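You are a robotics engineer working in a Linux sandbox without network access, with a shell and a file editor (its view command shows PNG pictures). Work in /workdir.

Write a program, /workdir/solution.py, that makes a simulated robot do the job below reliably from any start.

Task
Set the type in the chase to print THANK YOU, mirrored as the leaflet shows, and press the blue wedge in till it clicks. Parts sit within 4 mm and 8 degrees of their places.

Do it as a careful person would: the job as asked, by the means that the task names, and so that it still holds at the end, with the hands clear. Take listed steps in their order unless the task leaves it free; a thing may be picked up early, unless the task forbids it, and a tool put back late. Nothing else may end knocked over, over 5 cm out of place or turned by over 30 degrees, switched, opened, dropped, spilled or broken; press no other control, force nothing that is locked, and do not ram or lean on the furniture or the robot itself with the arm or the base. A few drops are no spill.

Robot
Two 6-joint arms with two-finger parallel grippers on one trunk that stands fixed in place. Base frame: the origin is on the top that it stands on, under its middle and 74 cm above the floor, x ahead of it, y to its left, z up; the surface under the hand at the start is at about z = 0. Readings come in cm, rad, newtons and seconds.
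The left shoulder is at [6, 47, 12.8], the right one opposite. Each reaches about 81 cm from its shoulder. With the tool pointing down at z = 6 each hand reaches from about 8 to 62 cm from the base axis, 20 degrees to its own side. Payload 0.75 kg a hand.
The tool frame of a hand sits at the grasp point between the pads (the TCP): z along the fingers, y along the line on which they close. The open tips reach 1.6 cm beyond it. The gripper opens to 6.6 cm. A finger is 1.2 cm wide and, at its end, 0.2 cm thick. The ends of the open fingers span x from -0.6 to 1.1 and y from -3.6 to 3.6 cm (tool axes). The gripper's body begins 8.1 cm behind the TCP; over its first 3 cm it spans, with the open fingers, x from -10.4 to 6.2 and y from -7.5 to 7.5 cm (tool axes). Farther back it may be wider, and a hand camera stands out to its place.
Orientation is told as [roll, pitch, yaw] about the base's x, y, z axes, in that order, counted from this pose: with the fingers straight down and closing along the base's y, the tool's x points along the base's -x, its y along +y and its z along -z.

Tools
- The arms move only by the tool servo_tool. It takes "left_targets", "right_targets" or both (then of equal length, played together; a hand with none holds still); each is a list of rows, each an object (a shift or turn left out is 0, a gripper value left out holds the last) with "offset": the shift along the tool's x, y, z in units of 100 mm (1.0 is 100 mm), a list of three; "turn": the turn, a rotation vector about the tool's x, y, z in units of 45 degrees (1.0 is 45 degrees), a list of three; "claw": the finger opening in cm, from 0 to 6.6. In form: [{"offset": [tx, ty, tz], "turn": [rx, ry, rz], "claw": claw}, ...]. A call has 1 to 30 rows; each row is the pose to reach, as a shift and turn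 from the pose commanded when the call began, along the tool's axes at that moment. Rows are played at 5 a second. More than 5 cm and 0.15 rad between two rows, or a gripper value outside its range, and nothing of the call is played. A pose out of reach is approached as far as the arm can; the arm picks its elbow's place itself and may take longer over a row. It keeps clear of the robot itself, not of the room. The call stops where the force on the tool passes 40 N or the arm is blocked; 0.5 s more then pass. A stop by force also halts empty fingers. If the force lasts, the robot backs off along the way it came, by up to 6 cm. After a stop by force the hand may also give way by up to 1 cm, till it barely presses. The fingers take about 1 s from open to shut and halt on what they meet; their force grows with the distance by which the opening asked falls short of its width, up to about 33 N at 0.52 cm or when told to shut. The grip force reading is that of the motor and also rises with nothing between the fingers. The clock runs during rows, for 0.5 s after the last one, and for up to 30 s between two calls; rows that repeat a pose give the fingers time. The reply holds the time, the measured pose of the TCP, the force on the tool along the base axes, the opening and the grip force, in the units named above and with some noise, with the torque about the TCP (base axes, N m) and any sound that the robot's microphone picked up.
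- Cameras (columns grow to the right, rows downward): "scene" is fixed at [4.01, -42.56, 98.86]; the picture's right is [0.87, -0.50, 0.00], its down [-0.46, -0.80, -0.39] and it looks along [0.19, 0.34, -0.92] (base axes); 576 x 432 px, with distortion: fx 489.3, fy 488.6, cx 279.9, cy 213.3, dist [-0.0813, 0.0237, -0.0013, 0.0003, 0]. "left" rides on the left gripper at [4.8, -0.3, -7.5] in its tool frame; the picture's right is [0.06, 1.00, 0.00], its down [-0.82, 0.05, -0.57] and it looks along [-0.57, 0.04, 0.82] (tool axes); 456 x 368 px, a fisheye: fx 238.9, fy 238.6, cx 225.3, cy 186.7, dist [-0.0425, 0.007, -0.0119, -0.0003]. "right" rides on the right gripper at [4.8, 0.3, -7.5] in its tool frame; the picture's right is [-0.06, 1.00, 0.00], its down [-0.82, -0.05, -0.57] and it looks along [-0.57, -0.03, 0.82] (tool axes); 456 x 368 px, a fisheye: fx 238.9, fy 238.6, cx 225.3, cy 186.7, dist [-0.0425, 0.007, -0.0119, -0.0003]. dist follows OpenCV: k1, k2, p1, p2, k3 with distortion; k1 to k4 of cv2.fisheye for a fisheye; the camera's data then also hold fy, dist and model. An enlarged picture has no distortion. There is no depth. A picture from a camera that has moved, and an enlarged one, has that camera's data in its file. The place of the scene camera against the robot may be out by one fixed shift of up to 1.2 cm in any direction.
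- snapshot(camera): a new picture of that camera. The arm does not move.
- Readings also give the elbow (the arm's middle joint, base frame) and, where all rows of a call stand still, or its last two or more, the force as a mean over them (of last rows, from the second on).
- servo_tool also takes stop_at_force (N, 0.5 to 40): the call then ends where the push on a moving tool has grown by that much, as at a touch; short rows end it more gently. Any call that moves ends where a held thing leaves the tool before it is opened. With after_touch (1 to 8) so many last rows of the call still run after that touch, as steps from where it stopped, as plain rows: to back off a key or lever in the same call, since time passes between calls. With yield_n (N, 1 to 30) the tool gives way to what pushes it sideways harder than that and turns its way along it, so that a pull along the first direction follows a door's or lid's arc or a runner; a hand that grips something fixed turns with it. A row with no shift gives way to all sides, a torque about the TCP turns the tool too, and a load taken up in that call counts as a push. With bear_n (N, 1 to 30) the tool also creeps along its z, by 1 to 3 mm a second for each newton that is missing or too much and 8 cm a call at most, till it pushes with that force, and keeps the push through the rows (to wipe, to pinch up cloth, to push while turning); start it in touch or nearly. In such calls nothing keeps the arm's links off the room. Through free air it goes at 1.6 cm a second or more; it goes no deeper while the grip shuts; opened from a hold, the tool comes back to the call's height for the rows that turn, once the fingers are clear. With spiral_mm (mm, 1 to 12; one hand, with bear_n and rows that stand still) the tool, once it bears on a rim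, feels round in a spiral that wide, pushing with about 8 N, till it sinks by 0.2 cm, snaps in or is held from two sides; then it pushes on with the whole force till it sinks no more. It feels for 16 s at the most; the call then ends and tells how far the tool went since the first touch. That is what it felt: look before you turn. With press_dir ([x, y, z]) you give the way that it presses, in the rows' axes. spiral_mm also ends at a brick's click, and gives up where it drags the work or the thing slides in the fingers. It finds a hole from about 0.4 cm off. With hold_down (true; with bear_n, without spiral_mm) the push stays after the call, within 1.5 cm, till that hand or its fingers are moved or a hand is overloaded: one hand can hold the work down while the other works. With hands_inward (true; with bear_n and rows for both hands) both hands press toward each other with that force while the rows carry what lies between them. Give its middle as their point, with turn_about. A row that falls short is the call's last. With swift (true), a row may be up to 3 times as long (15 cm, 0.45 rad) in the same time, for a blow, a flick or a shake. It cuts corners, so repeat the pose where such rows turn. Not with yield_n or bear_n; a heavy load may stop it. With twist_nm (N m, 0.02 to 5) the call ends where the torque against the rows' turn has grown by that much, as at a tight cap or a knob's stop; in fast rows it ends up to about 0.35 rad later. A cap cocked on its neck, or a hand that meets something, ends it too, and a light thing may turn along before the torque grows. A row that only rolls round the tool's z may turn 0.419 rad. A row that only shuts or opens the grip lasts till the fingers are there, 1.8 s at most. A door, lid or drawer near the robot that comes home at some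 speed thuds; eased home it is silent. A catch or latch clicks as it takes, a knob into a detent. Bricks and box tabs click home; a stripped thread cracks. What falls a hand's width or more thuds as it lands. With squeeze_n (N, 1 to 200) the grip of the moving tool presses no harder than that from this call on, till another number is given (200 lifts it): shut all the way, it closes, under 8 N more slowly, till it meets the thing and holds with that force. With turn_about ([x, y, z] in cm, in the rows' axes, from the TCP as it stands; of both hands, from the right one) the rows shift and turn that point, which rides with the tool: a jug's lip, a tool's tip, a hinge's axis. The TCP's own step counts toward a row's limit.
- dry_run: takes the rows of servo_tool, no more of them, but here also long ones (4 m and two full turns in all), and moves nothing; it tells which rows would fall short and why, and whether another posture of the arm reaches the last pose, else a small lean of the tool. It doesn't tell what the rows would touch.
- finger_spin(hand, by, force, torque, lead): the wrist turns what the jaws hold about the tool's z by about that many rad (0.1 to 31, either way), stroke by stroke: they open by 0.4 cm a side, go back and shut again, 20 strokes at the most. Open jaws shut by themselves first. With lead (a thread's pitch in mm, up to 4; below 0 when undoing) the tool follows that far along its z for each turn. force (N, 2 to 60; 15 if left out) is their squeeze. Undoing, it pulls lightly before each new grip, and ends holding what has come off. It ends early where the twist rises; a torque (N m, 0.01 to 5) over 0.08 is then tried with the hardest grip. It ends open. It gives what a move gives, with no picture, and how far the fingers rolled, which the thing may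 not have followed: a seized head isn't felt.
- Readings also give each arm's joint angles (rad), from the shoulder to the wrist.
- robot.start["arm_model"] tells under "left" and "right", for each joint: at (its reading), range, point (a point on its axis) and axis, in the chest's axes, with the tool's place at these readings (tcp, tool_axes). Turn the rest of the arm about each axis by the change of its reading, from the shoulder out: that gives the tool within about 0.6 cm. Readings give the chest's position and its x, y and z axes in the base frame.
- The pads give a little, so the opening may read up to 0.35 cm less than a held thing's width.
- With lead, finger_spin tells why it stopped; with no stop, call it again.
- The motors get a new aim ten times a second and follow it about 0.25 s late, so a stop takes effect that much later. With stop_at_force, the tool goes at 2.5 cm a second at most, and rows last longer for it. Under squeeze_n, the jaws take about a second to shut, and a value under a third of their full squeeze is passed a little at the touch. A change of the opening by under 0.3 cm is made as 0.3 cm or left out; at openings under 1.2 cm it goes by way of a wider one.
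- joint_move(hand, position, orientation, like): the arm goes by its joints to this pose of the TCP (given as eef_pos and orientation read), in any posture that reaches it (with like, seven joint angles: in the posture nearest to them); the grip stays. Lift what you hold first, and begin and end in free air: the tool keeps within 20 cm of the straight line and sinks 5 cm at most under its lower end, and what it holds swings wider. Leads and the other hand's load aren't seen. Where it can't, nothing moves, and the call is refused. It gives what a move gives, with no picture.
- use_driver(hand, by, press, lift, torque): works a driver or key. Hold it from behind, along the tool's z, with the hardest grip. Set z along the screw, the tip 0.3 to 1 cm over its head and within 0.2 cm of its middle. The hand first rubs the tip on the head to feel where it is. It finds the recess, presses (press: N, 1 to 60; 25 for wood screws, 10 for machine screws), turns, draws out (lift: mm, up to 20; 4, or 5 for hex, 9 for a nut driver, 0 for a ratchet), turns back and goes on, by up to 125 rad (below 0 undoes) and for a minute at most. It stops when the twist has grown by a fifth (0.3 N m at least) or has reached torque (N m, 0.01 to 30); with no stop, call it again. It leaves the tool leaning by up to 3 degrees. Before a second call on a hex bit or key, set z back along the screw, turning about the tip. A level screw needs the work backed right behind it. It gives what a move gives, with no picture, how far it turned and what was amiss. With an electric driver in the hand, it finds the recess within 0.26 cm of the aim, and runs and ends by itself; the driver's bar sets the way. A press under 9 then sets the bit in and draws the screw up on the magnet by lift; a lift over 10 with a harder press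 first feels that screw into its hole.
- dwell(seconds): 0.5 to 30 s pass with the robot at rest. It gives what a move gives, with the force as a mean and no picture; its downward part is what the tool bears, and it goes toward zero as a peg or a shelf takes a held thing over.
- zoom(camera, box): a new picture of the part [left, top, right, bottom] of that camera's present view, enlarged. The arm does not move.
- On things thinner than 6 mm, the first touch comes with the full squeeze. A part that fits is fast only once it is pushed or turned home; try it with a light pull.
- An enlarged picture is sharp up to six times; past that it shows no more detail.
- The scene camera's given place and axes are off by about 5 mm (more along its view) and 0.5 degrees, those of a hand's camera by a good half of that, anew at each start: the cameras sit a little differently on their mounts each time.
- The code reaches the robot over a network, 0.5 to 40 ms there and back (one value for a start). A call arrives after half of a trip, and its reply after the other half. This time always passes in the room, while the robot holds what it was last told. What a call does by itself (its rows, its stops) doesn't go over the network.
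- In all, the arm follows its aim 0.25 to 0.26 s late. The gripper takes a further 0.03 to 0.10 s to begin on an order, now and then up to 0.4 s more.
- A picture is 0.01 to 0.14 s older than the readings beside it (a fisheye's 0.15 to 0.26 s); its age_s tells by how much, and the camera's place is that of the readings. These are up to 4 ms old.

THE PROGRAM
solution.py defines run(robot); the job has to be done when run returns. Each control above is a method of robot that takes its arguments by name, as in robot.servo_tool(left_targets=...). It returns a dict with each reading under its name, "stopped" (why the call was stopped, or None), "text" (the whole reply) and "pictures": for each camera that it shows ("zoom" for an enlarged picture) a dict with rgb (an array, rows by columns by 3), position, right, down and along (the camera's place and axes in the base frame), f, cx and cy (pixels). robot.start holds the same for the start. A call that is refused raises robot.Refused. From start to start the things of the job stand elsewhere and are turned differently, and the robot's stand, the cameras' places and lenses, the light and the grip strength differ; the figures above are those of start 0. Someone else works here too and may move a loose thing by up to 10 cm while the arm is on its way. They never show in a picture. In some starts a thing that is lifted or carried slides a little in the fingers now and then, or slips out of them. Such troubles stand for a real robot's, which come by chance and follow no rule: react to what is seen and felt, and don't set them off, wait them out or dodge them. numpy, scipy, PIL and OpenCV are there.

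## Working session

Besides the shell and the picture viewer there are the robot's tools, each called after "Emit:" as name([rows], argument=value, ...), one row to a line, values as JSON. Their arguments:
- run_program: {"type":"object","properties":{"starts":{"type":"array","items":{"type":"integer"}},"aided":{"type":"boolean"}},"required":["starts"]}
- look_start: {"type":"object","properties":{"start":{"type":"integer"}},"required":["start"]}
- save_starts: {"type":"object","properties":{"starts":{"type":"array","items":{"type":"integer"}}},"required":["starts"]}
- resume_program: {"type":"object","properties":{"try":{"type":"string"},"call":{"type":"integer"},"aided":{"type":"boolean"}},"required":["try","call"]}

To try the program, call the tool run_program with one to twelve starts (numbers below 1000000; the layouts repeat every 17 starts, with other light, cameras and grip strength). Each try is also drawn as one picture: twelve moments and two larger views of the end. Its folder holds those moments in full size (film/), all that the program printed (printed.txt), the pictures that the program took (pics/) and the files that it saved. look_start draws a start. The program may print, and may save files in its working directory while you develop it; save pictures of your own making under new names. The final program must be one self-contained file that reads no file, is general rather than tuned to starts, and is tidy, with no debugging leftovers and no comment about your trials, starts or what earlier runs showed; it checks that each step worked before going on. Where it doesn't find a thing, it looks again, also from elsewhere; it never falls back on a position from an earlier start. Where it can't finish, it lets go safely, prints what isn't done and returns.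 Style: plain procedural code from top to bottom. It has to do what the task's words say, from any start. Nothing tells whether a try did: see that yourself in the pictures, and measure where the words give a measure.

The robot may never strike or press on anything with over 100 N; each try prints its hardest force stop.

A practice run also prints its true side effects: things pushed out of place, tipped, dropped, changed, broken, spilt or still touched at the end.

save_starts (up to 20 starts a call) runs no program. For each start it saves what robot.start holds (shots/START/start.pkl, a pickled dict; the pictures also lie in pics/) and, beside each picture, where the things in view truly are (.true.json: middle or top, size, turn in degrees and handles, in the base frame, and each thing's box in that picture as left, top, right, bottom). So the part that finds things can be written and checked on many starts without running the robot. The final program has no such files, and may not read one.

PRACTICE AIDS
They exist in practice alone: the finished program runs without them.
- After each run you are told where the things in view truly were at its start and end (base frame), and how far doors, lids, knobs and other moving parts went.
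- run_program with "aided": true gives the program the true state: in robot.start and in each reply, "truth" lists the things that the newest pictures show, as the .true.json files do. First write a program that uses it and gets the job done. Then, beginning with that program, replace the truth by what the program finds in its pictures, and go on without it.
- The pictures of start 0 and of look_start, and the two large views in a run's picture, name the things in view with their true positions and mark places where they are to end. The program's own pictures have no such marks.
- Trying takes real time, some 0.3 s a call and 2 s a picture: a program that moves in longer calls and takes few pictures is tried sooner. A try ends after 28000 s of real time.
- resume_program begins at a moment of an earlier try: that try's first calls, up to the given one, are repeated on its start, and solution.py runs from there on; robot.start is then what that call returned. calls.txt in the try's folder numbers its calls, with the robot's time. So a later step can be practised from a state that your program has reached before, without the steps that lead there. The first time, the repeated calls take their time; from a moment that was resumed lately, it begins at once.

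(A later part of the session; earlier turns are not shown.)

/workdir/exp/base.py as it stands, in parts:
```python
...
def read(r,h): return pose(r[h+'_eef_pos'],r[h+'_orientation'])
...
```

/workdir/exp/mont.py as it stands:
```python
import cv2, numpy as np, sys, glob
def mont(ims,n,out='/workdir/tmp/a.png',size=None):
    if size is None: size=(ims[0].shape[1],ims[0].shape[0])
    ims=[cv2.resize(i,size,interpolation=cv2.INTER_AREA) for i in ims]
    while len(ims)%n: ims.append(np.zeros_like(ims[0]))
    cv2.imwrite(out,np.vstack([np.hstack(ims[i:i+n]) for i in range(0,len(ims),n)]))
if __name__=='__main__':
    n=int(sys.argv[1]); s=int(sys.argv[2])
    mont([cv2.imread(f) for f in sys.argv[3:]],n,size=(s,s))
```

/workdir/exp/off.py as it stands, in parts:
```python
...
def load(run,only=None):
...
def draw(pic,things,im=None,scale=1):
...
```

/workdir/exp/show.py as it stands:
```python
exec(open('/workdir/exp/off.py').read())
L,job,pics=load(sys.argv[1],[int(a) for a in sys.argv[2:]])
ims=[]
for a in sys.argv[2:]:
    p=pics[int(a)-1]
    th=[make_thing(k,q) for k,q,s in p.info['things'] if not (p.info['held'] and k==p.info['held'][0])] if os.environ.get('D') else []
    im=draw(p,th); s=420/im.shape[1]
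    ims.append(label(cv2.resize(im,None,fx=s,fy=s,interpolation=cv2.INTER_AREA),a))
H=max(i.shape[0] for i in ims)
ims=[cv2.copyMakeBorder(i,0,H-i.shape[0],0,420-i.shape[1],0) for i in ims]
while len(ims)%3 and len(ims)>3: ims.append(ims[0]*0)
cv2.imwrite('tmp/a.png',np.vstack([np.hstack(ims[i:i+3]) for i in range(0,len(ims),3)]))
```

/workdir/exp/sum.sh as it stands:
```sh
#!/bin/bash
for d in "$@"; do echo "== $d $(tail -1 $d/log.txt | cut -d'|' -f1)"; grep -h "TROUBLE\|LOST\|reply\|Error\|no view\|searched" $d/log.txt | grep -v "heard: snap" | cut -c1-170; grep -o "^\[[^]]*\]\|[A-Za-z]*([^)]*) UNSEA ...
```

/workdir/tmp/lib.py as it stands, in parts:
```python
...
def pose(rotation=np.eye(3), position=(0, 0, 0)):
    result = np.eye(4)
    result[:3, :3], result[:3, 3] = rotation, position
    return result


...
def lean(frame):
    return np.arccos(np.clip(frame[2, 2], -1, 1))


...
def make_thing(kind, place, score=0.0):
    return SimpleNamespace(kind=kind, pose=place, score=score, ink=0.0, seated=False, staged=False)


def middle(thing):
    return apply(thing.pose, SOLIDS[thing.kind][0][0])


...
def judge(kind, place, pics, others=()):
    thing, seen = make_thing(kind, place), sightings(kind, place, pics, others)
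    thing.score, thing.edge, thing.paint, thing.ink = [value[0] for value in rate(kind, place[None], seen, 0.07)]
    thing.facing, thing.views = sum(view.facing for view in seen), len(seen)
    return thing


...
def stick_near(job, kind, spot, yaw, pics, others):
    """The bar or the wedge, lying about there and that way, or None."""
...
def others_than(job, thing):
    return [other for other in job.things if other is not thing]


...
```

Emit:
run_program(starts=[104,105,106,107,108,109,110])

```text
start 104: the program ran to its end; ended at 1016 s after 642 calls; force stops 0; side effects: none; picture: runs/024_start104/film.png
truly, at the start (base frame, cm): letter t type block middle [28.6, 0.5, 2.0], turned -85.0 degrees; letter h type block middle [25.0, -48.3, 2.0], turned 2.0 degrees; letter a type block middle [17.3, -37.1, 1.7], turned 149.0 degrees; letter n type block middle [34.7, 0.1, 2.0], turned -144.0 degrees; letter k type block middle [21.8, -29.4, 2.0], turned 63.0 degrees; heart type block middle [34.9, -7.2, 2.0], turned -27.0 degrees; letter y type block middle [27.3, 12.5, 2.0], turned -49.0 degrees; letter o type block middle [21.6, 3.4, 2.0], turned 180.0 degrees; letter u type block middle [36.0, 11.7, 2.0], turned 50.0 degrees; heart type block middle [41.5, 4.4, 2.0], turned -118.0 degrees; walnut spacing bar middle [39.9, -19.6, 1.6], turned 82.0 degrees; blue locking wedge middle [42.3, -38.0, 2.4], turned -92.0 degrees; steel chase middle [29.3, -18.0, 1.6], turned -90.0 degrees; type project board middle [32.5, -18.0, 0.4], turned -90.0 degrees; letter v type block middle [23.0, -4.5, 2.0], turned -86.0 degrees; letter l type block middle [29.2, -31.5, 2.0], turned -176.0 degrees
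truly, at the end (base frame, cm): letter t type block middle [33.3, -22.9, 2.3], turned -90.0 degrees; letter h type block middle [33.3, -20.7, 2.3], turned 90.0 degrees; letter a type block middle [33.3, -18.3, 2.3], turned -90.0 degrees; letter n type block middle [33.3, -15.8, 2.3], turned 90.0 degrees; letter k type block middle [33.3, -13.4, 2.3], turned -90.0 degrees; heart type block middle [28.7, -22.7, 2.3], turned -90.0 degrees; letter y type block middle [27.3, 12.5, 2.0], turned -49.0 degrees; letter o type block middle [21.6, 3.4, 2.0], turned 180.0 degrees; letter u type block middle [36.0, 11.7, 2.0], turned 50.0 degrees; heart type block middle [41.5, 4.4, 2.0], turned -118.0 degrees; walnut spacing bar middle [31.0, -18.1, 1.9], turned -90.0 degrees; blue locking wedge middle [42.3, -38.0, 2.4], turned -92.0 degrees; letter e type block middle [23.0, -43.9, 2.0], turned 1.0 degrees; letter l type block middle [29.2, -31.5, 2.0], turned -176.0 degrees; steel chase middle [29.5, -18.0, 1.6], turned -90.0 degrees; type project board middle [32.5, -18.0, 0.4], turned -90.0 degrees
stopping: the bar is not to be found
not set: bar, Y, O, U, heart, wedge
real 809 cpu 131 mem 272

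start 105: the program ran to its end; ended at 1318 s after 749 calls; force stops 0; side effects: none; picture: runs/024_start105/film.png
truly, at the start (base frame, cm): letter t type block middle [35.5, 10.2, 2.0], turned 104.0 degrees; letter h type block middle [15.6, -36.9, 1.1], turned -100.0 degrees; letter a type block middle [16.8, -23.1, 1.6], turned -35.0 degrees; letter n type block middle [27.0, 23.3, 2.0], turned 154.0 degrees; letter k type block middle [42.6, -32.9, 2.0], turned -102.0 degrees; heart type block middle [17.9, -17.8, 1.8], turned 53.0 degrees; letter y type block middle [17.2, 17.4, 1.6], turned -50.0 degrees; letter o type block middle [17.1, 23.5, 1.2], turned 166.0 degrees; letter u type block middle [38.2, 18.8, 2.0], turned -20.0 degrees; heart type block middle [18.6, -12.6, 2.0], turned -25.0 degrees; walnut spacing bar middle [36.5, -28.0, 1.6], turned -88.0 degrees; blue locking wedge middle [40.6, -10.0, 1.6], turned -105.0 degrees; steel chase middle [29.3, -8.0, 1.6], turned -90.0 degrees; type project board middle [32.5, -8.0, 0.4], turned -90.0 degrees; letter v type block middle [23.0, 5.5, 2.0], turned -86.0 degrees; letter l type block middle [29.2, -21.5, 2.0], turned -176.0 degrees
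truly, at the end (base frame, cm): letter t type block middle [33.2, -13.0, 2.3], turned -90.0 degrees; letter h type block middle [33.2, -10.7, 2.3], turned 90.0 degrees; letter a type block middle [33.2, -8.3, 2.3], turned -90.0 degrees; letter n type block middle [33.2, -5.9, 2.3], turned -90.0 degrees; letter k type block middle [33.3, -3.5, 2.3], turned -90.0 degrees; heart type block middle [28.7, -3.4, 2.3], turned -90.0 degrees; letter y type block middle [28.6, -10.4, 2.3], turned -90.0 degrees; letter o type block middle [28.6, -8.0, 2.3], turned -90.0 degrees; letter u type block middle [28.6, -5.8, 2.3], turned -90.0 degrees; heart type block middle [28.6, -12.8, 2.3], turned -90.0 degrees; walnut spacing bar middle [30.9, -8.1, 1.9], turned 90.0 degrees; blue locking wedge middle [26.2, -8.1, 2.7], turned 90.0 degrees; letter e type block middle [23.0, -33.9, 2.0], turned 1.0 degrees; letter l type block middle [29.2, -21.5, 2.0], turned -176.0 degrees
setting the A: the part is not in the fingers
THANK YOU is set and the wedge has clicked in
real 981 cpu 134 mem 267

start 106: the program ran to its end; ended at 1241 s after 666 calls; force stops 0; side effects: none; picture: runs/024_start106/film.png
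truly, at the start (base frame, cm): letter t type block middle [13.3, 26.6, 2.0], turned 21.0 degrees; letter h type block middle [6.7, -31.8, 1.2], turned -20.0 degrees; letter a type block middle [33.9, -23.5, 2.0], turned 11.0 degrees; letter n type block middle [21.8, 19.6, 2.0], turned 27.0 degrees; letter k type block middle [25.4, -27.9, 2.0], turned -73.0 degrees; heart type block middle [5.9, -18.9, 1.2], turned 70.0 degrees; letter y type block middle [7.9, 26.7, 1.8], turned 59.0 degrees; letter o type block middle [16.2, 33.3, 2.0], turned 99.0 degrees; letter u type block middle [7.1, -10.7, 1.6], turned -80.0 degrees; heart type block middle [25.2, 28.9, 2.0], turned 165.0 degrees; walnut spacing bar middle [28.3, -3.1, 1.6], turned -93.0 degrees; blue locking wedge middle [37.0, -2.4, 1.1], turned -91.0 degrees; letter v type block middle [13.0, 15.5, 2.0], turned -86.0 degrees; letter e type block middle [13.0, -23.9, 2.0], turned 1.0 degrees
truly, at the end (base frame, cm): letter t type block middle [23.3, -3.5, 2.3], turned -91.0 degrees; letter h type block middle [23.3, -1.3, 2.3], turned 89.0 degrees; letter a type block middle [23.3, 1.1, 2.3], turned -91.0 degrees; letter n type block middle [23.4, 3.6, 2.3], turned 89.0 degrees; letter k type block middle [23.4, 6.0, 2.3], turned -91.0 degrees; heart type block middle [18.8, 6.0, 2.3], turned -91.0 degrees; letter y type block middle [18.7, -0.9, 2.3], turned -91.0 degrees; letter o type block middle [18.7, 1.5, 2.3], turned -91.0 degrees; letter u type block middle [18.7, 3.7, 2.3], turned -91.0 degrees; heart type block middle [18.7, -3.3, 2.3], turned -91.0 degrees; walnut spacing bar middle [21.0, 1.3, 1.9], turned 89.0 degrees; blue locking wedge middle [16.3, 1.5, 2.7], turned 89.0 degrees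; letter e type block middle [13.0, -23.9, 2.0], turned 1.0 degrees
THANK YOU is set and the wedge has clicked in
real 948 cpu 129 mem 267

start 107: the program ran to its end; ended at 1264 s after 719 calls; force stops 0; side effects: none; picture: runs/024_start107/film.png
truly, at the start (base frame, cm): letter t type block middle [25.1, 13.4, 2.0], turned 133.0 degrees; letter h type block middle [37.5, -52.8, 1.1], turned -51.0 degrees; letter a type block middle [42.0, -47.0, 2.0], turned 135.0 degrees; letter n type block middle [16.1, 7.7, 1.2], turned 88.0 degrees; letter k type block middle [23.0, -31.5, 2.0], turned -88.0 degrees; heart type block middle [21.9, -37.0, 2.0], turned -43.0 degrees; letter y type block middle [33.8, 13.4, 2.0], turned -19.0 degrees; letter o type block middle [25.1, 6.5, 2.0], turned -34.0 degrees; letter u type block middle [20.0, -20.7, 2.0], turned 170.0 degrees; heart type block middle [24.5, 0.2, 2.0], turned -107.0 degrees; walnut spacing bar middle [36.5, -38.0, 1.6], turned -88.0 degrees; blue locking wedge middle [43.9, -36.3, 1.6], turned 87.0 degrees; steel chase middle [29.3, -18.0, 1.6], turned -90.0 degrees; type project board middle [32.5, -18.0, 0.4], turned -90.0 degrees; letter v type block middle [23.0, -4.5, 2.0], turned -86.0 degrees; letter l type block middle [29.2, -31.5, 2.0], turned -176.0 degrees
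truly, at the end (base frame, cm): letter t type block middle [33.2, -22.9, 2.3], turned -90.0 degrees; letter h type block middle [33.2, -20.7, 2.3], turned -90.0 degrees; letter a type block middle [33.2, -18.2, 2.3], turned -90.0 degrees; letter n type block middle [33.2, -15.8, 2.3], turned 90.0 degrees; letter k type block middle [33.2, -13.4, 2.3], turned -90.0 degrees; heart type block middle [28.6, -22.8, 2.3], turned -90.0 degrees; letter y type block middle [28.6, -20.3, 2.3], turned -90.0 degrees; letter o type block middle [28.6, -17.9, 2.3], turned 90.0 degrees; letter u type block middle [28.6, -15.7, 2.3], turned -90.0 degrees; heart type block middle [28.6, -13.4, 2.3], turned -89.0 degrees; walnut spacing bar middle [30.9, -18.1, 1.9], turned 90.0 degrees; blue locking wedge middle [26.2, -18.0, 2.7], turned -90.0 degrees; letter e type block middle [23.0, -43.9, 2.0], turned 1.0 degrees; letter l type block middle [29.2, -31.5, 2.0], turned -176.0 degrees; steel chase middle [29.3, -18.0, 1.6], turned -90.0 degrees; type project board middle [32.5, -18.0, 0.4], turned -90.0 degrees
THANK YOU is set and the wedge has clicked in
real 993 cpu 140 mem 267

start 108: the program ran to its end; ended at 1140 s after 637 calls; force stops 0; side effects: none; picture: runs/024_start108/film.png
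truly, at the start (base frame, cm): letter t type block middle [35.4, 12.1, 2.0], turned -77.0 degrees; letter h type block middle [33.0, -35.1, 2.0], turned -180.0 degrees; letter a type block middle [29.6, -26.2, 2.0], turned -76.0 degrees; letter n type block middle [17.2, -13.2, 1.6], turned 48.0 degrees; letter k type block middle [20.8, -25.3, 2.0], turned -174.0 degrees; heart type block middle [16.9, -31.4, 1.6], turned -119.0 degrees; letter y type block middle [20.6, 19.8, 2.0], turned 78.0 degrees; letter o type block middle [36.7, 22.6, 2.0], turned -8.0 degrees; letter u type block middle [20.1, 25.2, 1.6], turned 127.0 degrees; heart type block middle [19.3, 14.4, 2.0], turned -105.0 degrees; walnut spacing bar middle [36.5, -28.0, 1.6], turned -88.0 degrees; blue locking wedge middle [42.5, -18.6, 1.6], turned -6.0 degrees; steel chase middle [29.3, -8.0, 1.6], turned -90.0 degrees; type project board middle [32.5, -8.0, 0.4], turned -90.0 degrees; letter l type block middle [29.2, -21.5, 2.0], turned -176.0 degrees; letter v type block middle [23.0, 5.5, 2.0], turned -86.0 degrees
truly, at the end (base frame, cm): letter t type block middle [33.3, -12.9, 2.3], turned -90.0 degrees; letter h type block middle [33.3, -10.7, 2.3], turned -90.0 degrees; letter a type block middle [33.3, -8.3, 2.3], turned -90.0 degrees; letter n type block middle [33.2, -5.8, 2.3], turned -90.0 degrees; letter k type block middle [33.2, -3.4, 2.3], turned -90.0 degrees; heart type block middle [28.7, -12.8, 2.3], turned -90.0 degrees; letter y type block middle [28.7, -10.3, 2.3], turned -90.0 degrees; letter o type block middle [28.6, -8.0, 2.3], turned 90.0 degrees; letter u type block middle [28.6, -5.8, 2.3], turned -90.0 degrees; heart type block middle [28.6, -3.4,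 2.3], turned -90.0 degrees; walnut spacing bar middle [30.9, -8.0, 1.9], turned 90.0 degrees; blue locking wedge middle [26.2, -8.1, 2.7], turned 90.0 degrees; letter e type block middle [23.0, -33.9, 2.0], turned 1.0 degrees; letter l type block middle [29.2, -21.5, 2.0], turned -176.0 degrees
THANK YOU is set and the wedge has clicked in
real 882 cpu 113 mem 267

start 109: the program ran to its end; ended at 1289 s after 724 calls; force stops 0; side effects: none; picture: runs/024_start109/film.png
truly, at the start (base frame, cm): letter t type block middle [17.1, 14.4, 1.5], turned 78.0 degrees; letter h type block middle [18.6, -26.9, 2.0], turned -165.0 degrees; letter a type block middle [33.7, -49.2, 2.0], turned -134.0 degrees; letter n type block middle [15.3, -8.8, 1.2], turned -158.0 degrees; letter k type block middle [28.5, -46.4, 2.0], turned -101.0 degrees; heart type block middle [42.9, -42.2, 2.0], turned 66.0 degrees; letter y type block middle [38.3, 12.2, 2.0], turned 28.0 degrees; letter o type block middle [31.7, 13.3, 2.0], turned 103.0 degrees; letter u type block middle [30.4, 3.9, 2.0], turned 127.0 degrees; heart type block middle [24.9, 11.9, 2.0], turned 65.0 degrees; walnut spacing bar middle [36.5, -38.0, 1.6], turned -88.0 degrees; blue locking wedge middle [41.3, -25.8, 1.6], turned -96.0 degrees; steel chase middle [29.3, -18.0, 1.6], turned -90.0 degrees; type project board middle [32.5, -18.0, 0.4], turned -90.0 degrees; letter v type block middle [23.0, -4.5, 2.0], turned -86.0 degrees; letter l type block middle [29.2, -31.5, 2.0], turned -176.0 degrees
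truly, at the end (base frame, cm): letter t type block middle [33.2, -22.9, 2.3], turned -90.0 degrees; letter h type block middle [33.2, -20.7, 2.3], turned 90.0 degrees; letter a type block middle [33.2, -18.2, 2.3], turned -90.0 degrees; letter n type block middle [33.2, -15.8, 2.3], turned -90.0 degrees; letter k type block middle [33.2, -13.3, 2.3], turned -90.0 degrees; heart type block middle [28.6, -22.8, 2.3], turned -90.0 degrees; letter y type block middle [28.6, -20.3, 2.3], turned -90.0 degrees; letter o type block middle [28.6, -17.9, 2.3], turned 90.0 degrees; letter u type block middle [28.6, -15.7, 2.3], turned -90.0 degrees; heart type block middle [28.6, -13.4, 2.3], turned -90.0 degrees; walnut spacing bar middle [30.9, -18.1, 1.9], turned 90.0 degrees; blue locking wedge middle [26.2, -18.0, 2.7], turned 90.0 degrees; letter e type block middle [23.0, -43.9, 2.0], turned 1.0 degrees; letter l type block middle [29.2, -31.5, 2.0], turned -176.0 degrees; steel chase middle [29.3, -18.0, 1.6], turned -90.0 degrees; type project board middle [32.5, -18.0, 0.4], turned -90.0 degrees
THANK YOU is set and the wedge has clicked in
real 969 cpu 136 mem 267

start 110: the program ran to its end; ended at 1224 s after 670 calls; force stops 0; side effects: none; picture: runs/024_start110/film.png
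truly, at the start (base frame, cm): letter t type block middle [31.2, -2.2, 2.0], turned 175.0 degrees; letter h type block middle [37.0, -42.1, 2.0], turned 148.0 degrees; letter a type block middle [27.1, -46.3, 1.6], turned 8.0 degrees; letter n type block middle [29.1, 10.4, 2.0], turned 45.0 degrees; letter k type block middle [20.8, -28.9, 2.0], turned 172.0 degrees; heart type block middle [29.1, -37.1, 2.0], turned 21.0 degrees; letter y type block middle [28.7, 3.5, 2.0], turned -164.0 degrees; letter o type block middle [34.0, 5.2, 2.0], turned 168.0 degrees; letter u type block middle [24.5, 21.8, 1.1], turned 104.0 degrees; heart type block middle [39.4, 14.1, 2.0], turned -15.0 degrees; walnut spacing bar middle [41.0, -32.6, 1.6], turned 152.0 degrees; blue locking wedge middle [43.2, -18.0, 1.6], turned 94.0 degrees; steel chase middle [29.3, -13.0, 1.6], turned -90.0 degrees; type project board middle [32.5, -13.0, 0.4], turned -90.0 degrees; letter l type block middle [29.2, -26.5, 2.0], turned -176.0 degrees; letter v type block middle [23.0, 0.5, 2.0], turned -86.0 degrees
truly, at the end (base frame, cm): letter t type block middle [33.2, -18.1, 2.3], turned -90.0 degrees; letter h type block middle [33.2, -15.9, 2.3], turned -90.0 degrees; letter a type block middle [33.2, -13.5, 2.3], turned -90.0 degrees; letter n type block middle [33.2, -11.0, 2.3], turned 90.0 degrees; letter k type block middle [33.3, -8.6, 2.3], turned -90.0 degrees; heart type block middle [28.6, -18.0, 2.3], turned -90.0 degrees; letter y type block middle [28.6, -15.5, 2.3], turned -90.0 degrees; letter o type block middle [28.6, -13.1, 2.3], turned 90.0 degrees; letter u type block middle [28.6, -10.9, 2.3], turned -90.0 degrees; heart type block middle [28.6, -8.6, 2.3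], turned -90.0 degrees; walnut spacing bar middle [30.9, -13.2, 1.9], turned -90.0 degrees; blue locking wedge middle [26.2, -13.2, 2.7], turned -90.0 degrees; letter e type block middle [23.0, -38.9, 2.0], turned 1.0 degrees; letter l type block middle [29.2, -26.5, 2.0], turned -176.0 degrees
THANK YOU is set and the wedge has clicked in
real 937 cpu 121 mem 272
```

```bash
cd /workdir && exp/sum.sh runs/024_*; grep -n "" runs/024_start104/log.txt | sed -n '/pick bar/,$p' | cut -c1-330 | head -50
```

```text
== runs/024_start104 [1010
[639|c207|p85] LOST bar [ 29.53 -18.11   1.89]
[653|c211|p89] searched: [('chase', [30.0, -18.0]), ('wedge', [42.0, -38.0]), ('heart', [42.0, 4.0]), ('Y', [27.0, 12.0]), ('U', [36.0, 12.0]), ('E', [23.0, -44.0]), ('O'
[663|c213|p91] LOST bar [ 31.18 -18.11   1.92]
[677|c217|p95] searched: [('chase', [30.0, -18.0]), ('wedge', [42.0, -38.0]), ('heart', [42.0, 4.0]), ('Y', [27.0, 12.0]), ('U', [36.0, 12.0]), ('E', [23.0, -44.0]), ('O'
[688|c219|p97] LOST bar [ 31.17 -18.13   1.92]
[703|c223|p101] searched: [('chase', [30.0, -18.0]), ('wedge', [42.0, -38.0]), ('heart', [42.0, 4.0]), ('Y', [27.0, 12.0]), ('U', [36.0, 12.0]), ('E', [23.0, -44.0]), ('O
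[714|c225|p103] LOST bar [ 31.16 -18.12   1.91]
[728|c229|p107] searched: [('chase', [30.0, -18.0]), ('wedge', [42.0, -38.0]), ('heart', [42.0, 4.0]), ('Y', [27.0, 12.0]), ('U', [36.0, 12.0]), ('E', [23.0, -44.0]), ('O
[739|c231|p109] LOST bar [ 31.13 -18.11   1.91]
[754|c235|p113] searched: [('chase', [30.0, -18.0]), ('wedge', [42.0, -38.0]), ('heart', [42.0, 4.0]), ('Y', [27.0, 12.0]), ('U', [36.0, 12.0]), ('E', [23.0, -44.0]), ('O
[765|c237|p115] LOST bar [ 31.14 -18.12   1.96]
[779|c241|p119] searched: [('chase', [30.0, -18.0]), ('wedge', [42.0, -38.0]), ('heart', [42.0, 4.0]), ('Y', [27.0, 12.0]), ('U', [36.0, 12.0]), ('E', [23.0, -44.0]), ('O
[790|c243|p121] LOST bar [ 31.15 -18.14   1.92]
[805|c247|p125] searched: [('chase', [30.0, -18.0]), ('wedge', [42.0, -38.0]), ('heart', [42.0, 4.0]), ('Y', [27.0, 12.0]), ('U', [36.0, 12.0]), ('E', [23.0, -44.0]), ('O
[816|c249|p127] LOST bar [ 31.14 -18.12   1.91]
[831|c253|p131] searched: [('chase', [30.0, -18.0]), ('wedge', [42.0, -38.0]), ('heart', [42.0, 4.0]), ('Y', [27.0, 12.0]), ('U', [36.0, 12.0]), ('E', [23.0, -44.0]), ('O
[842|c255|p133] LOST bar [ 31.16 -18.11   1.94]
[856|c259|p137] searched: [('chase', [30.0, -18.0]), ('wedge', [42.0, -38.0]), ('heart', [42.0, 4.0]), ('Y', [27.0, 12.0]), ('U', [36.0, 12.0]), ('E', [23.0, -44.0]), ('O
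[867|c261|p139] LOST bar [ 31.13 -18.13   1.89]
[882|c265|p143] searched: [('chase', [30.0, -18.0]), ('wedge', [42.0, -38.0]), ('heart', [42.0, 4.0]), ('Y', [27.0, 12.0]), ('U', [36.0, 12.0]), ('E', [23.0, -44.0]), ('O
[893|c267|p145] LOST bar [ 31.11 -18.11   1.91]
[908|c271|p149] searched: [('chase', [30.0, -18.0]), ('wedge', [42.0, -38.0]), ('heart', [42.0, 4.0]), ('Y', [27.0, 12.0]), ('U', [36.0, 12.0]), ('E', [23.0, -44.0]), ('O
[919|c273|p151] LOST bar [ 31.13 -18.1    1.88]
[933|c277|p155] searched: [('chase', [30.0, -18.0]), ('wedge', [42.0, -38.0]), ('heart', [42.0, 4.0]), ('Y', [27.0, 12.0]), ('U', [36.0, 12.0]), ('E', [23.0, -44.0]), ('O
[945|c279|p157] LOST bar [ 31.15 -18.11   1.9 ]
[959|c283|p161] searched: [('chase', [30.0, -18.0]), ('wedge', [42.0, -38.0]), ('heart', [42.0, 4.0]), ('Y', [27.0, 12.0]), ('U', [36.0, 12.0]), ('E', [23.0, -44.0]), ('O
[970|c285|p163] LOST bar [ 31.15 -18.09   1.88]
[984|c289|p167] searched: [('chase', [30.0, -18.0]), ('wedge', [42.0, -38.0]), ('heart', [42.0, 4.0]), ('Y', [27.0, 12.0]), ('U', [36.0, 12.0]), ('E', [23.0, -44.0]), ('O
[996|c291|p169] LOST bar [ 31.16 -18.1    1.89]
[1010|c295|p173] searched: [('chase', [30.0, -18.0]), ('wedge', [42.0, -38.0]), ('heart', [42.0, 4.0]), ('Y', [27.0, 12.0]), ('U', [36.0, 12.0]), ('E', [23.0, -44.0]), ('
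[622|c203|p81]
bar(-0.09 -1.62 -0 e28 p26 i0 +7 r0.4) UNSEATED
--
[630|c205|p83]
bar(0.03 -1.58 0 e31 p29 i0 +5 r0.7) UNSEATED
== runs/024_start105 [1306
[489|c151|p59] TROUBLE the part is not in the fingers
[489|c151|p59] LOST A [ 16.37 -23.01   2.86]
[511|c158|p63] searched: [('chase', [30.0, -8.0]), ('wedge', [42.0, -11.0]), ('bar', [37.0, -28.0]), ('O', [17.0, 23.0]), ('Y', [18.0, 17.0]), ('U', [39.0, 18.0]), ('hear
== runs/024_start106 [1234
== runs/024_start107 [1257
== runs/024_start108 [1132
== runs/024_start109 [1277
[901|c303|p107] LOST U [30.23  3.91  1.84]
[939|c314|p111] searched: [('chase', [30.0, -18.0]), ('wedge', [42.0, -26.0]), ('E', [23.0, -44.0]), ('V', [23.0, -5.0]), ('heart', [25.0, 12.0]), ('L', [29.0, -32.0]), (
== runs/024_start110 [1212
67:[534|c170|p71] pick bar right tilt 0 w1.6 e0.77 p0.99 i0.00 [-0.01  0.03 -0.  ]
68:[540|c173|p71]    closed 1.48 miss [-0.01  0.13  0.05  0.01 -0.1  -0.04]
69:[551|c176|p73]    in hand kept 0.65/0.65 e0.75 p0.76 i0.00 [-0.02 -0.11 -0.1   0.09 -0.   -0.02]
70:[559|c179|p73]    led to [-0.03 -1.27  0.12] now [-0.08 -1.56  0.06] [-0.12 -0.04  0.28] F [-2.1 -2.1  6.4]
71:[572|c184|p75] review chase e0.72 [-0.21  0.01  0.02 -0.  ]
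72:[572|c184|p75]     T(-0.01 -0.30 0 e66 p99 i91 +-0 r0.0) H(0.02 -0.27 -0 e57 p99 i90 +5 r-0.0) A(0.03 -0.27 0 e56 p98 i93 +2 r0.1) N(0.06 -0.11 -0 e60 p97 i88 +-1 r0.0) K(0.01 -0.21 -1 e59 p97 i89 +4 r0.1) bar(-0.01 -1.59 0 e66 p95 i0 +2 r0.0)
73:[572|c184|p75] CHECKPOINT 6_0 call 334
74:[583|c186|p77] inspected heart -> heart e0.81 p0.99 i0.95 f2.0
75:[587|c187|p78] pick heart right tilt 0 w3.0 e0.81 p0.99 i0.96 [0.   0.03 0.03]
76:[593|c190|p78]    closed 2.88 miss [-0.08 -0.06 -0.23 -0.08  0.05  0.06]
77:[598|c192|p79]    in hand kept 1.25/1.24 e0.70 p0.99 i0.93 [-0.02 -0.25  0.06  0.03 -0.   -0.02]
78:[605|c195|p79]    led to [-0.35 -1.69  0.51] now [-0.31 -1.61  0.51] [-0.03  0.17 -0.25] F [-0.4  0.8  6. ]
79:[607|c196|p79]    led to [-0.35  0.12  0.51] now [-0.36 -0.03  0.43] [-0.28 -0.15  0.13] F [-7.8 -3.4  0.5]
80:[609|c197|p79]    led to [ 0.2  -0.03  0.51] now [-0.09 -0.04  0.37] [-0.02  0.2   0.26] F [ 7.3 13.3 -3.2]
81:[610|c198|p79]    led to [ 0.08 -0.06  0.24] now [-0.09 -0.04  0.4 ] [0.21 0.38 0.15] F [ 6.6 11.5 -2.3]
82:[622|c203|p81] review chase e0.67 [ 0.18 -0.09 -0.01  0.  ]
83:[622|c203|p81]     T(-0.00 -0.07 0 e57 p91 i89 +-2 r0.0) H(0.05 -0.08 0 e53 p91 i88 +1 r0.1) A(0.01 -0.08 -0 e50 p89 i93 +4 r0.2) N(0.03 -0.08 0 e53 p91 i92 +0 r0.1) K(0.01 -0.07 -1 e54 p91 i90 +-1 r-0.0) bar(-0.09 -1.62 -0 e28 p26 i0 +7 r0.4) UNSEATED heart(-0.05 -0.07 0 e67 p98 i94 +-0 r0.1)
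84:[630|c205|p83] review chase e0.69 [ 0.05  0.04 -0.04  0.  ]
85:[630|c205|p83]     bar(0.03 -1.58 0 e31 p29 i0 +5 r0.7) UNSEATED
86:[630|c205|p83] CHECKPOINT 5_1 call 371
87:[639|c207|p85] LOST bar [ 29.53 -18.11   1.89]
88:[653|c211|p89] searched: [('chase', [30.0, -18.0]), ('wedge', [42.0, -38.0]), ('heart', [42.0, 4.0]), ('Y', [27.0, 12.0]), ('U', [36.0, 12.0]), ('E', [23.0, -44.0]), ('O', [22.0, 3.0]), ('V', [23.0, -5.0]), ('L', [29.0, -32.0]), ('bar', [31.0, -18.0])]
89:[663|c213|p91] LOST bar [ 31.18 -18.11   1.92]
90:[677|c217|p95] searched: [('chase', [30.0, -18.0]), ('wedge', [42.0, -38.0]), ('heart', [42.0, 4.0]), ('Y', [27.0, 12.0]), ('U', [36.0, 12.0]), ('E', [23.0, -44.0]), ('O', [22.0, 3.0]), ('V', [23.0, -5.0]), ('L', [29.0, -32.0]), ('bar', [31.0, -18.0])]
91:[688|c219|p97] LOST bar [ 31.17 -18.13   1.92]
92:[703|c223|p101] searched: [('chase', [30.0, -18.0]), ('wedge', [42.0, -38.0]), ('heart', [42.0, 4.0]), ('Y', [27.0, 12.0]), ('U', [36.0, 12.0]), ('E', [23.0, -44.0]), ('O', [22.0, 3.0]), ('V', [23.0, -5.0]), ('L', [29.0, -32.0]), ('bar', [31.0, -18.0])]
93:[714|c225|p103] LOST bar [ 31.16 -18.12   1.91]
94:[728|c229|p107] searched: [('chase', [30.0, -18.0]), ('wedge', [42.0, -38.0]), ('heart', [42.0, 4.0]), ('Y', [27.0, 12.0]), ('U', [36.0, 12.0]), ('E', [23.0, -44.0]), ('O', [22.0, 3.0]), ('V', [23.0, -5.0]), ('L', [29.0, -32.0]), ('bar', [31.0, -18.0])]
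95:[739|c231|p109] LOST bar [ 31.13 -18.11   1.91]
96:[754|c235|p113] searched: [('chase', [30.0, -18.0]), ('wedge', [42.0, -38.0]), ('heart', [42.0, 4.0]), ('Y', [27.0, 12.0]), ('U', [36.0, 12.0]), ('E', [23.0, -44.0]), ('O', [22.0, 3.0]), ('V', [23.0, -5.0]), ('L', [29.0, -32.0]), ('bar', [31.0, -18.0])]
97:[765|c237|p115] LOST bar [ 31.14 -18.12   1.96]
98:[779|c241|p119] searched: [('chase', [30.0, -18.0]), ('wedge', [42.0, -38.0]), ('heart', [42.0, 4.0]), ('Y', [27.0, 12.0]), ('U', [36.0, 12.0]), ('E', [23.0, -44.0]), ('O', [22.0, 3.0]), ('V', [23.0, -5.0]), ('L', [29.0, -32.0]), ('bar', [31.0, -18.0])]
99:[790|c243|p121] LOST bar [ 31.15 -18.14   1.92]
100:[805|c247|p125] searched: [('chase', [30.0, -18.0]), ('wedge', [42.0, -38.0]), ('heart', [42.0, 4.0]), ('Y', [27.0, 12.0]), ('U', [36.0, 12.0]), ('E', [23.0, -44.0]), ('O', [22.0, 3.0]), ('V', [23.0, -5.0]), ('L', [29.0, -32.0]), ('bar', [31.0, -18.0])]
101:[816|c249|p127] LOST bar [ 31.14 -18.12   1.91]
102:[831|c253|p131] searched: [('chase', [30.0, -18.0]), ('wedge', [42.0, -38.0]), ('heart', [42.0, 4.0]), ('Y', [27.0, 12.0]), ('U', [36.0, 12.0]), ('E', [23.0, -44.0]), ('O', [22.0, 3.0]), ('V', [23.0, -5.0]), ('L', [29.0, -32.0]), ('bar', [31.0, -18.0])]
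103:[842|c255|p133] LOST bar [ 31.16 -18.11   1.94]
104:[856|c259|p137] searched: [('chase', [30.0, -18.0]), ('wedge', [42.0, -38.0]), ('heart', [42.0, 4.0]), ('Y', [27.0, 12.0]), ('U', [36.0, 12.0]), ('E', [23.0, -44.0]), ('O', [22.0, 3.0]), ('V', [23.0, -5.0]), ('L', [29.0, -32.0]), ('bar', [31.0, -18.0])]
105:[867|c261|p139] LOST bar [ 31.13 -18.13   1.89]
106:[882|c265|p143] searched: [('chase', [30.0, -18.0]), ('wedge', [42.0, -38.0]), ('heart', [42.0, 4.0]), ('Y', [27.0, 12.0]), ('U', [36.0, 12.0]), ('E', [23.0, -44.0]), ('O', [22.0, 3.0]), ('V', [23.0, -5.0]), ('L', [29.0, -32.0]), ('bar', [31.0, -18.0])]
107:[893|c267|p145] LOST bar [ 31.11 -18.11   1.91]
108:[908|c271|p149] searched: [('chase', [30.0, -18.0]), ('wedge', [42.0, -38.0]), ('heart', [42.0, 4.0]), ('Y', [27.0, 12.0]), ('U', [36.0, 12.0]), ('E', [23.0, -44.0]), ('O', [22.0, 3.0]), ('V', [23.0, -5.0]), ('L', [29.0, -32.0]), ('bar', [31.0, -18.0])]
109:[919|c273|p151] LOST bar [ 31.13 -18.1    1.88]
110:[933|c277|p155] searched: [('chase', [30.0, -18.0]), ('wedge', [42.0, -38.0]), ('heart', [42.0, 4.0]), ('Y', [27.0, 12.0]), ('U', [36.0, 12.0]), ('E', [23.0, -44.0]), ('O', [22.0, 3.0]), ('V', [23.0, -5.0]), ('L', [29.0, -32.0]), ('bar', [31.0, -18.0])]
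111:[945|c279|p157] LOST bar [ 31.15 -18.11   1.9 ]
112:[959|c283|p161] searched: [('chase', [30.0, -18.0]), ('wedge', [42.0, -38.0]), ('heart', [42.0, 4.0]), ('Y', [27.0, 12.0]), ('U', [36.0, 12.0]), ('E', [23.0, -44.0]), ('O', [22.0, 3.0]), ('V', [23.0, -5.0]), ('L', [29.0, -32.0]), ('bar', [31.0, -18.0])]
113:[970|c285|p163] LOST bar [ 31.15 -18.09   1.88]
114:[984|c289|p167] searched: [('chase', [30.0, -18.0]), ('wedge', [42.0, -38.0]), ('heart', [42.0, 4.0]), ('Y', [27.0, 12.0]), ('U', [36.0, 12.0]), ('E', [23.0, -44.0]), ('O', [22.0, 3.0]), ('V', [23.0, -5.0]), ('L', [29.0, -32.0]), ('bar', [31.0, -18.0])]
115:[996|c291|p169] LOST bar [ 31.16 -18.1    1.89]
116:[1010|c295|p173] searched: [('chase', [30.0, -18.0]), ('wedge', [42.0, -38.0]), ('heart', [42.0, 4.0]), ('Y', [27.0, 12.0]), ('U', [36.0, 12.0]), ('E', [23.0, -44.0]), ('O', [22.0, 3.0]), ('V', [23.0, -5.0]), ('L', [29.0, -32.0]), ('bar', [31.0, -18.0])]
```

```bash
cd /workdir && export OMP_NUM_THREADS=1 OPENBLAS_NUM_THREADS=1 && cat > exp/w2.py <<'E'
exec(open('/workdir/exp/off.py').read())
L,job,pics=load('024_start104',[90,91]); pics=[p for p in pics if p]
job.things=[make_thing(k,q) for k,q,s in pics[1].info['things']]
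for t,(k,q,s) in zip(job.things,pics[1].info['things']): t.seated=s
w=[t for t in job.things if t.kind=='bar'][0]; others=others_than(job,w)
d=lambda t:t and (np.round(middle(t),2),round(np.degrees(lean(t.pose))),float(round(t.score,2)),float(round(getattr(t,'edge',0),2)),float(round(getattr(t,'paint',0),2)))
print('prior',d(judge('bar',w.pose,pics,others)), d(match('bar',w.pose,pics,[.06]*3+[.25]*3,others)))
m0=match
def match(*a):
    r=m0(*a); print('  ',d(make_thing(a[0],a[1])),'->',d(r)); return r
p0=pick_best
def pick_best(job,g,*a):
    for t in sorted(g,key=lambda t:-t.score)[:8]: print('guess',d(t))
    return p0(job,g,*a)
print(d(stick_near(job,'bar',middle(w),np.arctan2(w.pose[1,0],w.pose[0,0]),pics,others)))
cv2.imwrite('tmp/a.png',np.hstack([draw(p,[w]) for p in pics]))
E
python3 exp/w2.py; grep -n "" runs/024_start105/log.txt | sed -n '/pick A/,+12p' | cut -c1-220 | head -30;  grep -B6 -A6 "LOST U" runs/024_start109/log.txt | cut -c1-200
```

```text
prior (array([ 31.18, -18.11,   1.92]), 4, 0.71, 0.56, 0.96) (array([ 31.08, -18.08,   1.92]), 1, 0.85, 0.69, 0.96)
guess (array([ 30.58, -18.11,   4.04]), 0, 0.47, 0.0, 0.0)
guess (array([ 30.28, -18.11,   4.04]), 0, 0.46, 0.0, 0.0)
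guess (array([ 32.08, -17.21,   4.77]), 7, 0.44, 0.0, 0.0)
guess (array([ 30.58, -18.11,   4.04]), 0, 0.43, 0.0, 0.0)
guess (array([ 32.08, -17.81,   4.72]), 7, 0.43, 0.0, 0.0)
   (array([ 30.58, -18.11,   4.04]), 0, 0.0, 0.0, 0.0) -> (array([ 30.8 , -18.15,   3.05]), 2, 0.48, 0.46, 0.83)
   (array([ 32.08, -17.21,   4.77]), 7, 0.0, 0.0, 0.0) -> (array([ 32.07, -16.98,   4.39]), 11, 0.39, 0.42, 0.64)
None
45:[483|c148|p59] pick A right tilt 26 w3.0 e0.72 p0.99 i0.93 [ 0.04 -0.07  0.04]
46:[489|c151|p59]    closed 0.0 miss [-0.09  0.01 -0.37 -0.05  0.03 -0.11]
47:[489|c151|p59] TROUBLE the part is not in the fingers
48:[489|c151|p59] LOST A [ 16.37 -23.01   2.86]
49:[495|c154|p59] CHECKPOINT 2_2 call 275
50:[511|c158|p63] searched: [('chase', [30.0, -8.0]), ('wedge', [42.0, -11.0]), ('bar', [37.0, -28.0]), ('O', [17.0, 23.0]), ('Y', [18.0, 17.0]), ('U', [39.0, 18.0]), ('heart', [19.0, -13.0]), ('heart', [18.0, -18.0]), (
51:[519|c160|p65] inspected A -> A e0.63 p0.98 i0.94 f2.0
52:[526|c162|p67] review chase e0.76 [ 0.03  0.05  0.02 -0.  ]
53:[526|c162|p67]     T(-0.01 -0.14 0 e72 p98 i93 +1 r0.1) H(0.00 -0.21 0 e69 p99 i91 +2 r0.1)
54:[526|c162|p67] CHECKPOINT 2_3 call 299
55:[535|c164|p69] inspected A -> A e0.54 p0.99 i0.92 f2.0
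56:[539|c165|p70] pick A right tilt 0 w3.0 e0.60 p0.97 i0.93 [-0.06 -0.03  0.02]
57:[546|c168|p70]    closed 2.87 miss [-0.12 -0.05 -0.3  -0.1  -0.01 -0.11]
[877|c294|p103]    led to [-0.35  0.12  0.73] now [-0.37 -0.06  0.74] [-0.31 -0.33  0.11] F [-8.9 -8.4 -0.5]
[879|c295|p103]    led to [ 0.2  -0.03  0.73] now [-0.05 -0.08  0.7 ] [-0.07  0.35 -0.01] F [ 6.1 11.4 -2.7]
[880|c296|p103]    led to [ 0.08 -0.06  0.46] now [-0.07 -0.07  0.49] [-0.11  0.44 -0.33] F [-1.1  0.4  4.8]
[891|c301|p105] review chase e0.71 [-0.06 -0.02 -0.02 -0.  ]
[891|c301|p105]     T(0.01 -0.08 0 e70 p95 i88 +4 r-0.1) H(0.07 -0.09 -1 e68 p97 i87 +6 r-0.1) A(0.01 -0.08 -0 e71 p93 i93 +3 r0.1) N(-0.03 -0.09 0 e73 p96 i92 +3 r0.1) K(-0.02 -0.08 -0 e66 p96 i90 +6
[891|c301|p105] CHECKPOINT 9_0 call 513
[901|c303|p107] LOST U [30.23  3.91  1.84]
[939|c314|p111] searched: [('chase', [30.0, -18.0]), ('wedge', [42.0, -26.0]), ('E', [23.0, -44.0]), ('V', [23.0, -5.0]), ('heart', [25.0, 12.0]), ('L', [29.0, -32.0]), ('U', [35.0, 7.0])]
[961|c318|p113] inspected U -> U e0.73 p0.99 i0.91 f2.0
[964|c319|p114] pick U left tilt 0 w2.2 e0.79 p0.99 i0.97 [0.02 0.   0.01]
[970|c322|p114]    closed 2.05 miss [-0.18  0.05  0.11  0.05  0.03  0.07]
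[979|c325|p114] put U at [31.33 -0.02] tilt 0, left 0
[987|c329|p114] CHECKPOINT 9_1 call 560
```

```bash
cd /workdir && export OMP_NUM_THREADS=1 OPENBLAS_NUM_THREADS=1 && D=1 python3 exp/show.py 024_start105 58 59 64 65; grep -n "" runs/024_start105/log.txt | sed -n 42,62p | cut -c1-220; python3 - <<'E'
exec(open('/workdir/exp/off.py').read())
L,job,pics=load('024_start105',[59,70])
for i in (58,69):
    for k,q,s in pics[i].info['things']:
        if k=='A': print(q)
for c in L['calls'][146:153]: print(c['clock'],c['right_eef_pos'],c['right_gripper_width'],c['right_grip_force'],c['right_ft_force'])
E
```

```text
42:[468|c144|p56]     T(-0.02 -0.15 1 e73 p97 i92 +5 r0.0) H(-0.05 -0.19 0 e68 p99 i91 +1 r0.0)
43:[468|c144|p56] CHECKPOINT 2_0 call 259
44:[476|c146|p58] inspected A -> A e0.66 p0.98 i0.89 f2.0
45:[483|c148|p59] pick A right tilt 26 w3.0 e0.72 p0.99 i0.93 [ 0.04 -0.07  0.04]
46:[489|c151|p59]    closed 0.0 miss [-0.09  0.01 -0.37 -0.05  0.03 -0.11]
47:[489|c151|p59] TROUBLE the part is not in the fingers
48:[489|c151|p59] LOST A [ 16.37 -23.01   2.86]
49:[495|c154|p59] CHECKPOINT 2_2 call 275
50:[511|c158|p63] searched: [('chase', [30.0, -8.0]), ('wedge', [42.0, -11.0]), ('bar', [37.0, -28.0]), ('O', [17.0, 23.0]), ('Y', [18.0, 17.0]), ('U', [39.0, 18.0]), ('heart', [19.0, -13.0]), ('heart', [18.0, -18.0]), (
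51:[519|c160|p65] inspected A -> A e0.63 p0.98 i0.94 f2.0
52:[526|c162|p67] review chase e0.76 [ 0.03  0.05  0.02 -0.  ]
53:[526|c162|p67]     T(-0.01 -0.14 0 e72 p98 i93 +1 r0.1) H(0.00 -0.21 0 e69 p99 i91 +2 r0.1)
54:[526|c162|p67] CHECKPOINT 2_3 call 299
55:[535|c164|p69] inspected A -> A e0.54 p0.99 i0.92 f2.0
56:[539|c165|p70] pick A right tilt 0 w3.0 e0.60 p0.97 i0.93 [-0.06 -0.03  0.02]
57:[546|c168|p70]    closed 2.87 miss [-0.12 -0.05 -0.3  -0.1  -0.01 -0.11]
58:[552|c170|p71]    in hand kept 1.21/1.20 e0.68 p0.98 i0.91 [ 0.08  0.97  0.04 -0.05  0.02 -0.03]
59:[559|c173|p71]    led to [-0.35 -0.35  0.18] now [-0.35 -0.43  0.21] [ 0.17 -0.12 -0.31] F [0.1 0.5 4.5]
60:[560|c174|p71]    led to [-0.35  0.12  0.18] now [-0.33  0.01  0.22] [ 0.13  0.06 -0.31] F [ -7.7 -10.7   0. ]
61:[562|c175|p71]    led to [ 0.2  -0.03  0.18] now [ 0.04 -0.06  0.06] [ 0.09  0.29 -0.21] F [ 9.1 14.4 -1.7]
62:[564|c176|p71]    led to [ 0.08 -0.06  0.08] now [ 0.05 -0.02  0.1 ] [ 0.09  0.29 -0.03] F [-9.  -9.6 -0.9]
[[  0.73   0.57  -0.38  17.53]
 [ -0.53   0.82   0.21 -23.66]
 [  0.43   0.04   0.9    0.37]
 [  0.     0.     0.     1.  ]]
[[  0.87   0.49  -0.    13.56]
 [ -0.49   0.87  -0.   -31.64]
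 [ -0.     0.     1.    -0.05]
 [  0.     0.     0.     1.  ]]
482.0 [14.26, -21.22, 7.54] 6.58 0.1 [0.6, 10.9, -1.2]
482.9 [14.09, -21.22, 7.57] 6.58 0.1 [-0.1, 11.6, -1.1]
484.9 [14.9, -21.69, 5.69] 4.18 0.0 [-0.4, 2.6, 6.0]
487.4 [16.08, -22.4, 2.89] 4.18 0.1 [-1.2, 2.3, 5.6]
489.3 [16.08, -22.44, 2.84] 0.0 24.1 [-0.7, -0.4, 4.5]
491.1 [16.09, -22.47, 2.81] 3.71 0.1 [-0.9, 0.5, 3.5]
493.6 [16.12, -22.43, 8.99] 3.71 0.1 [0.3, -0.9, -7.6]
```

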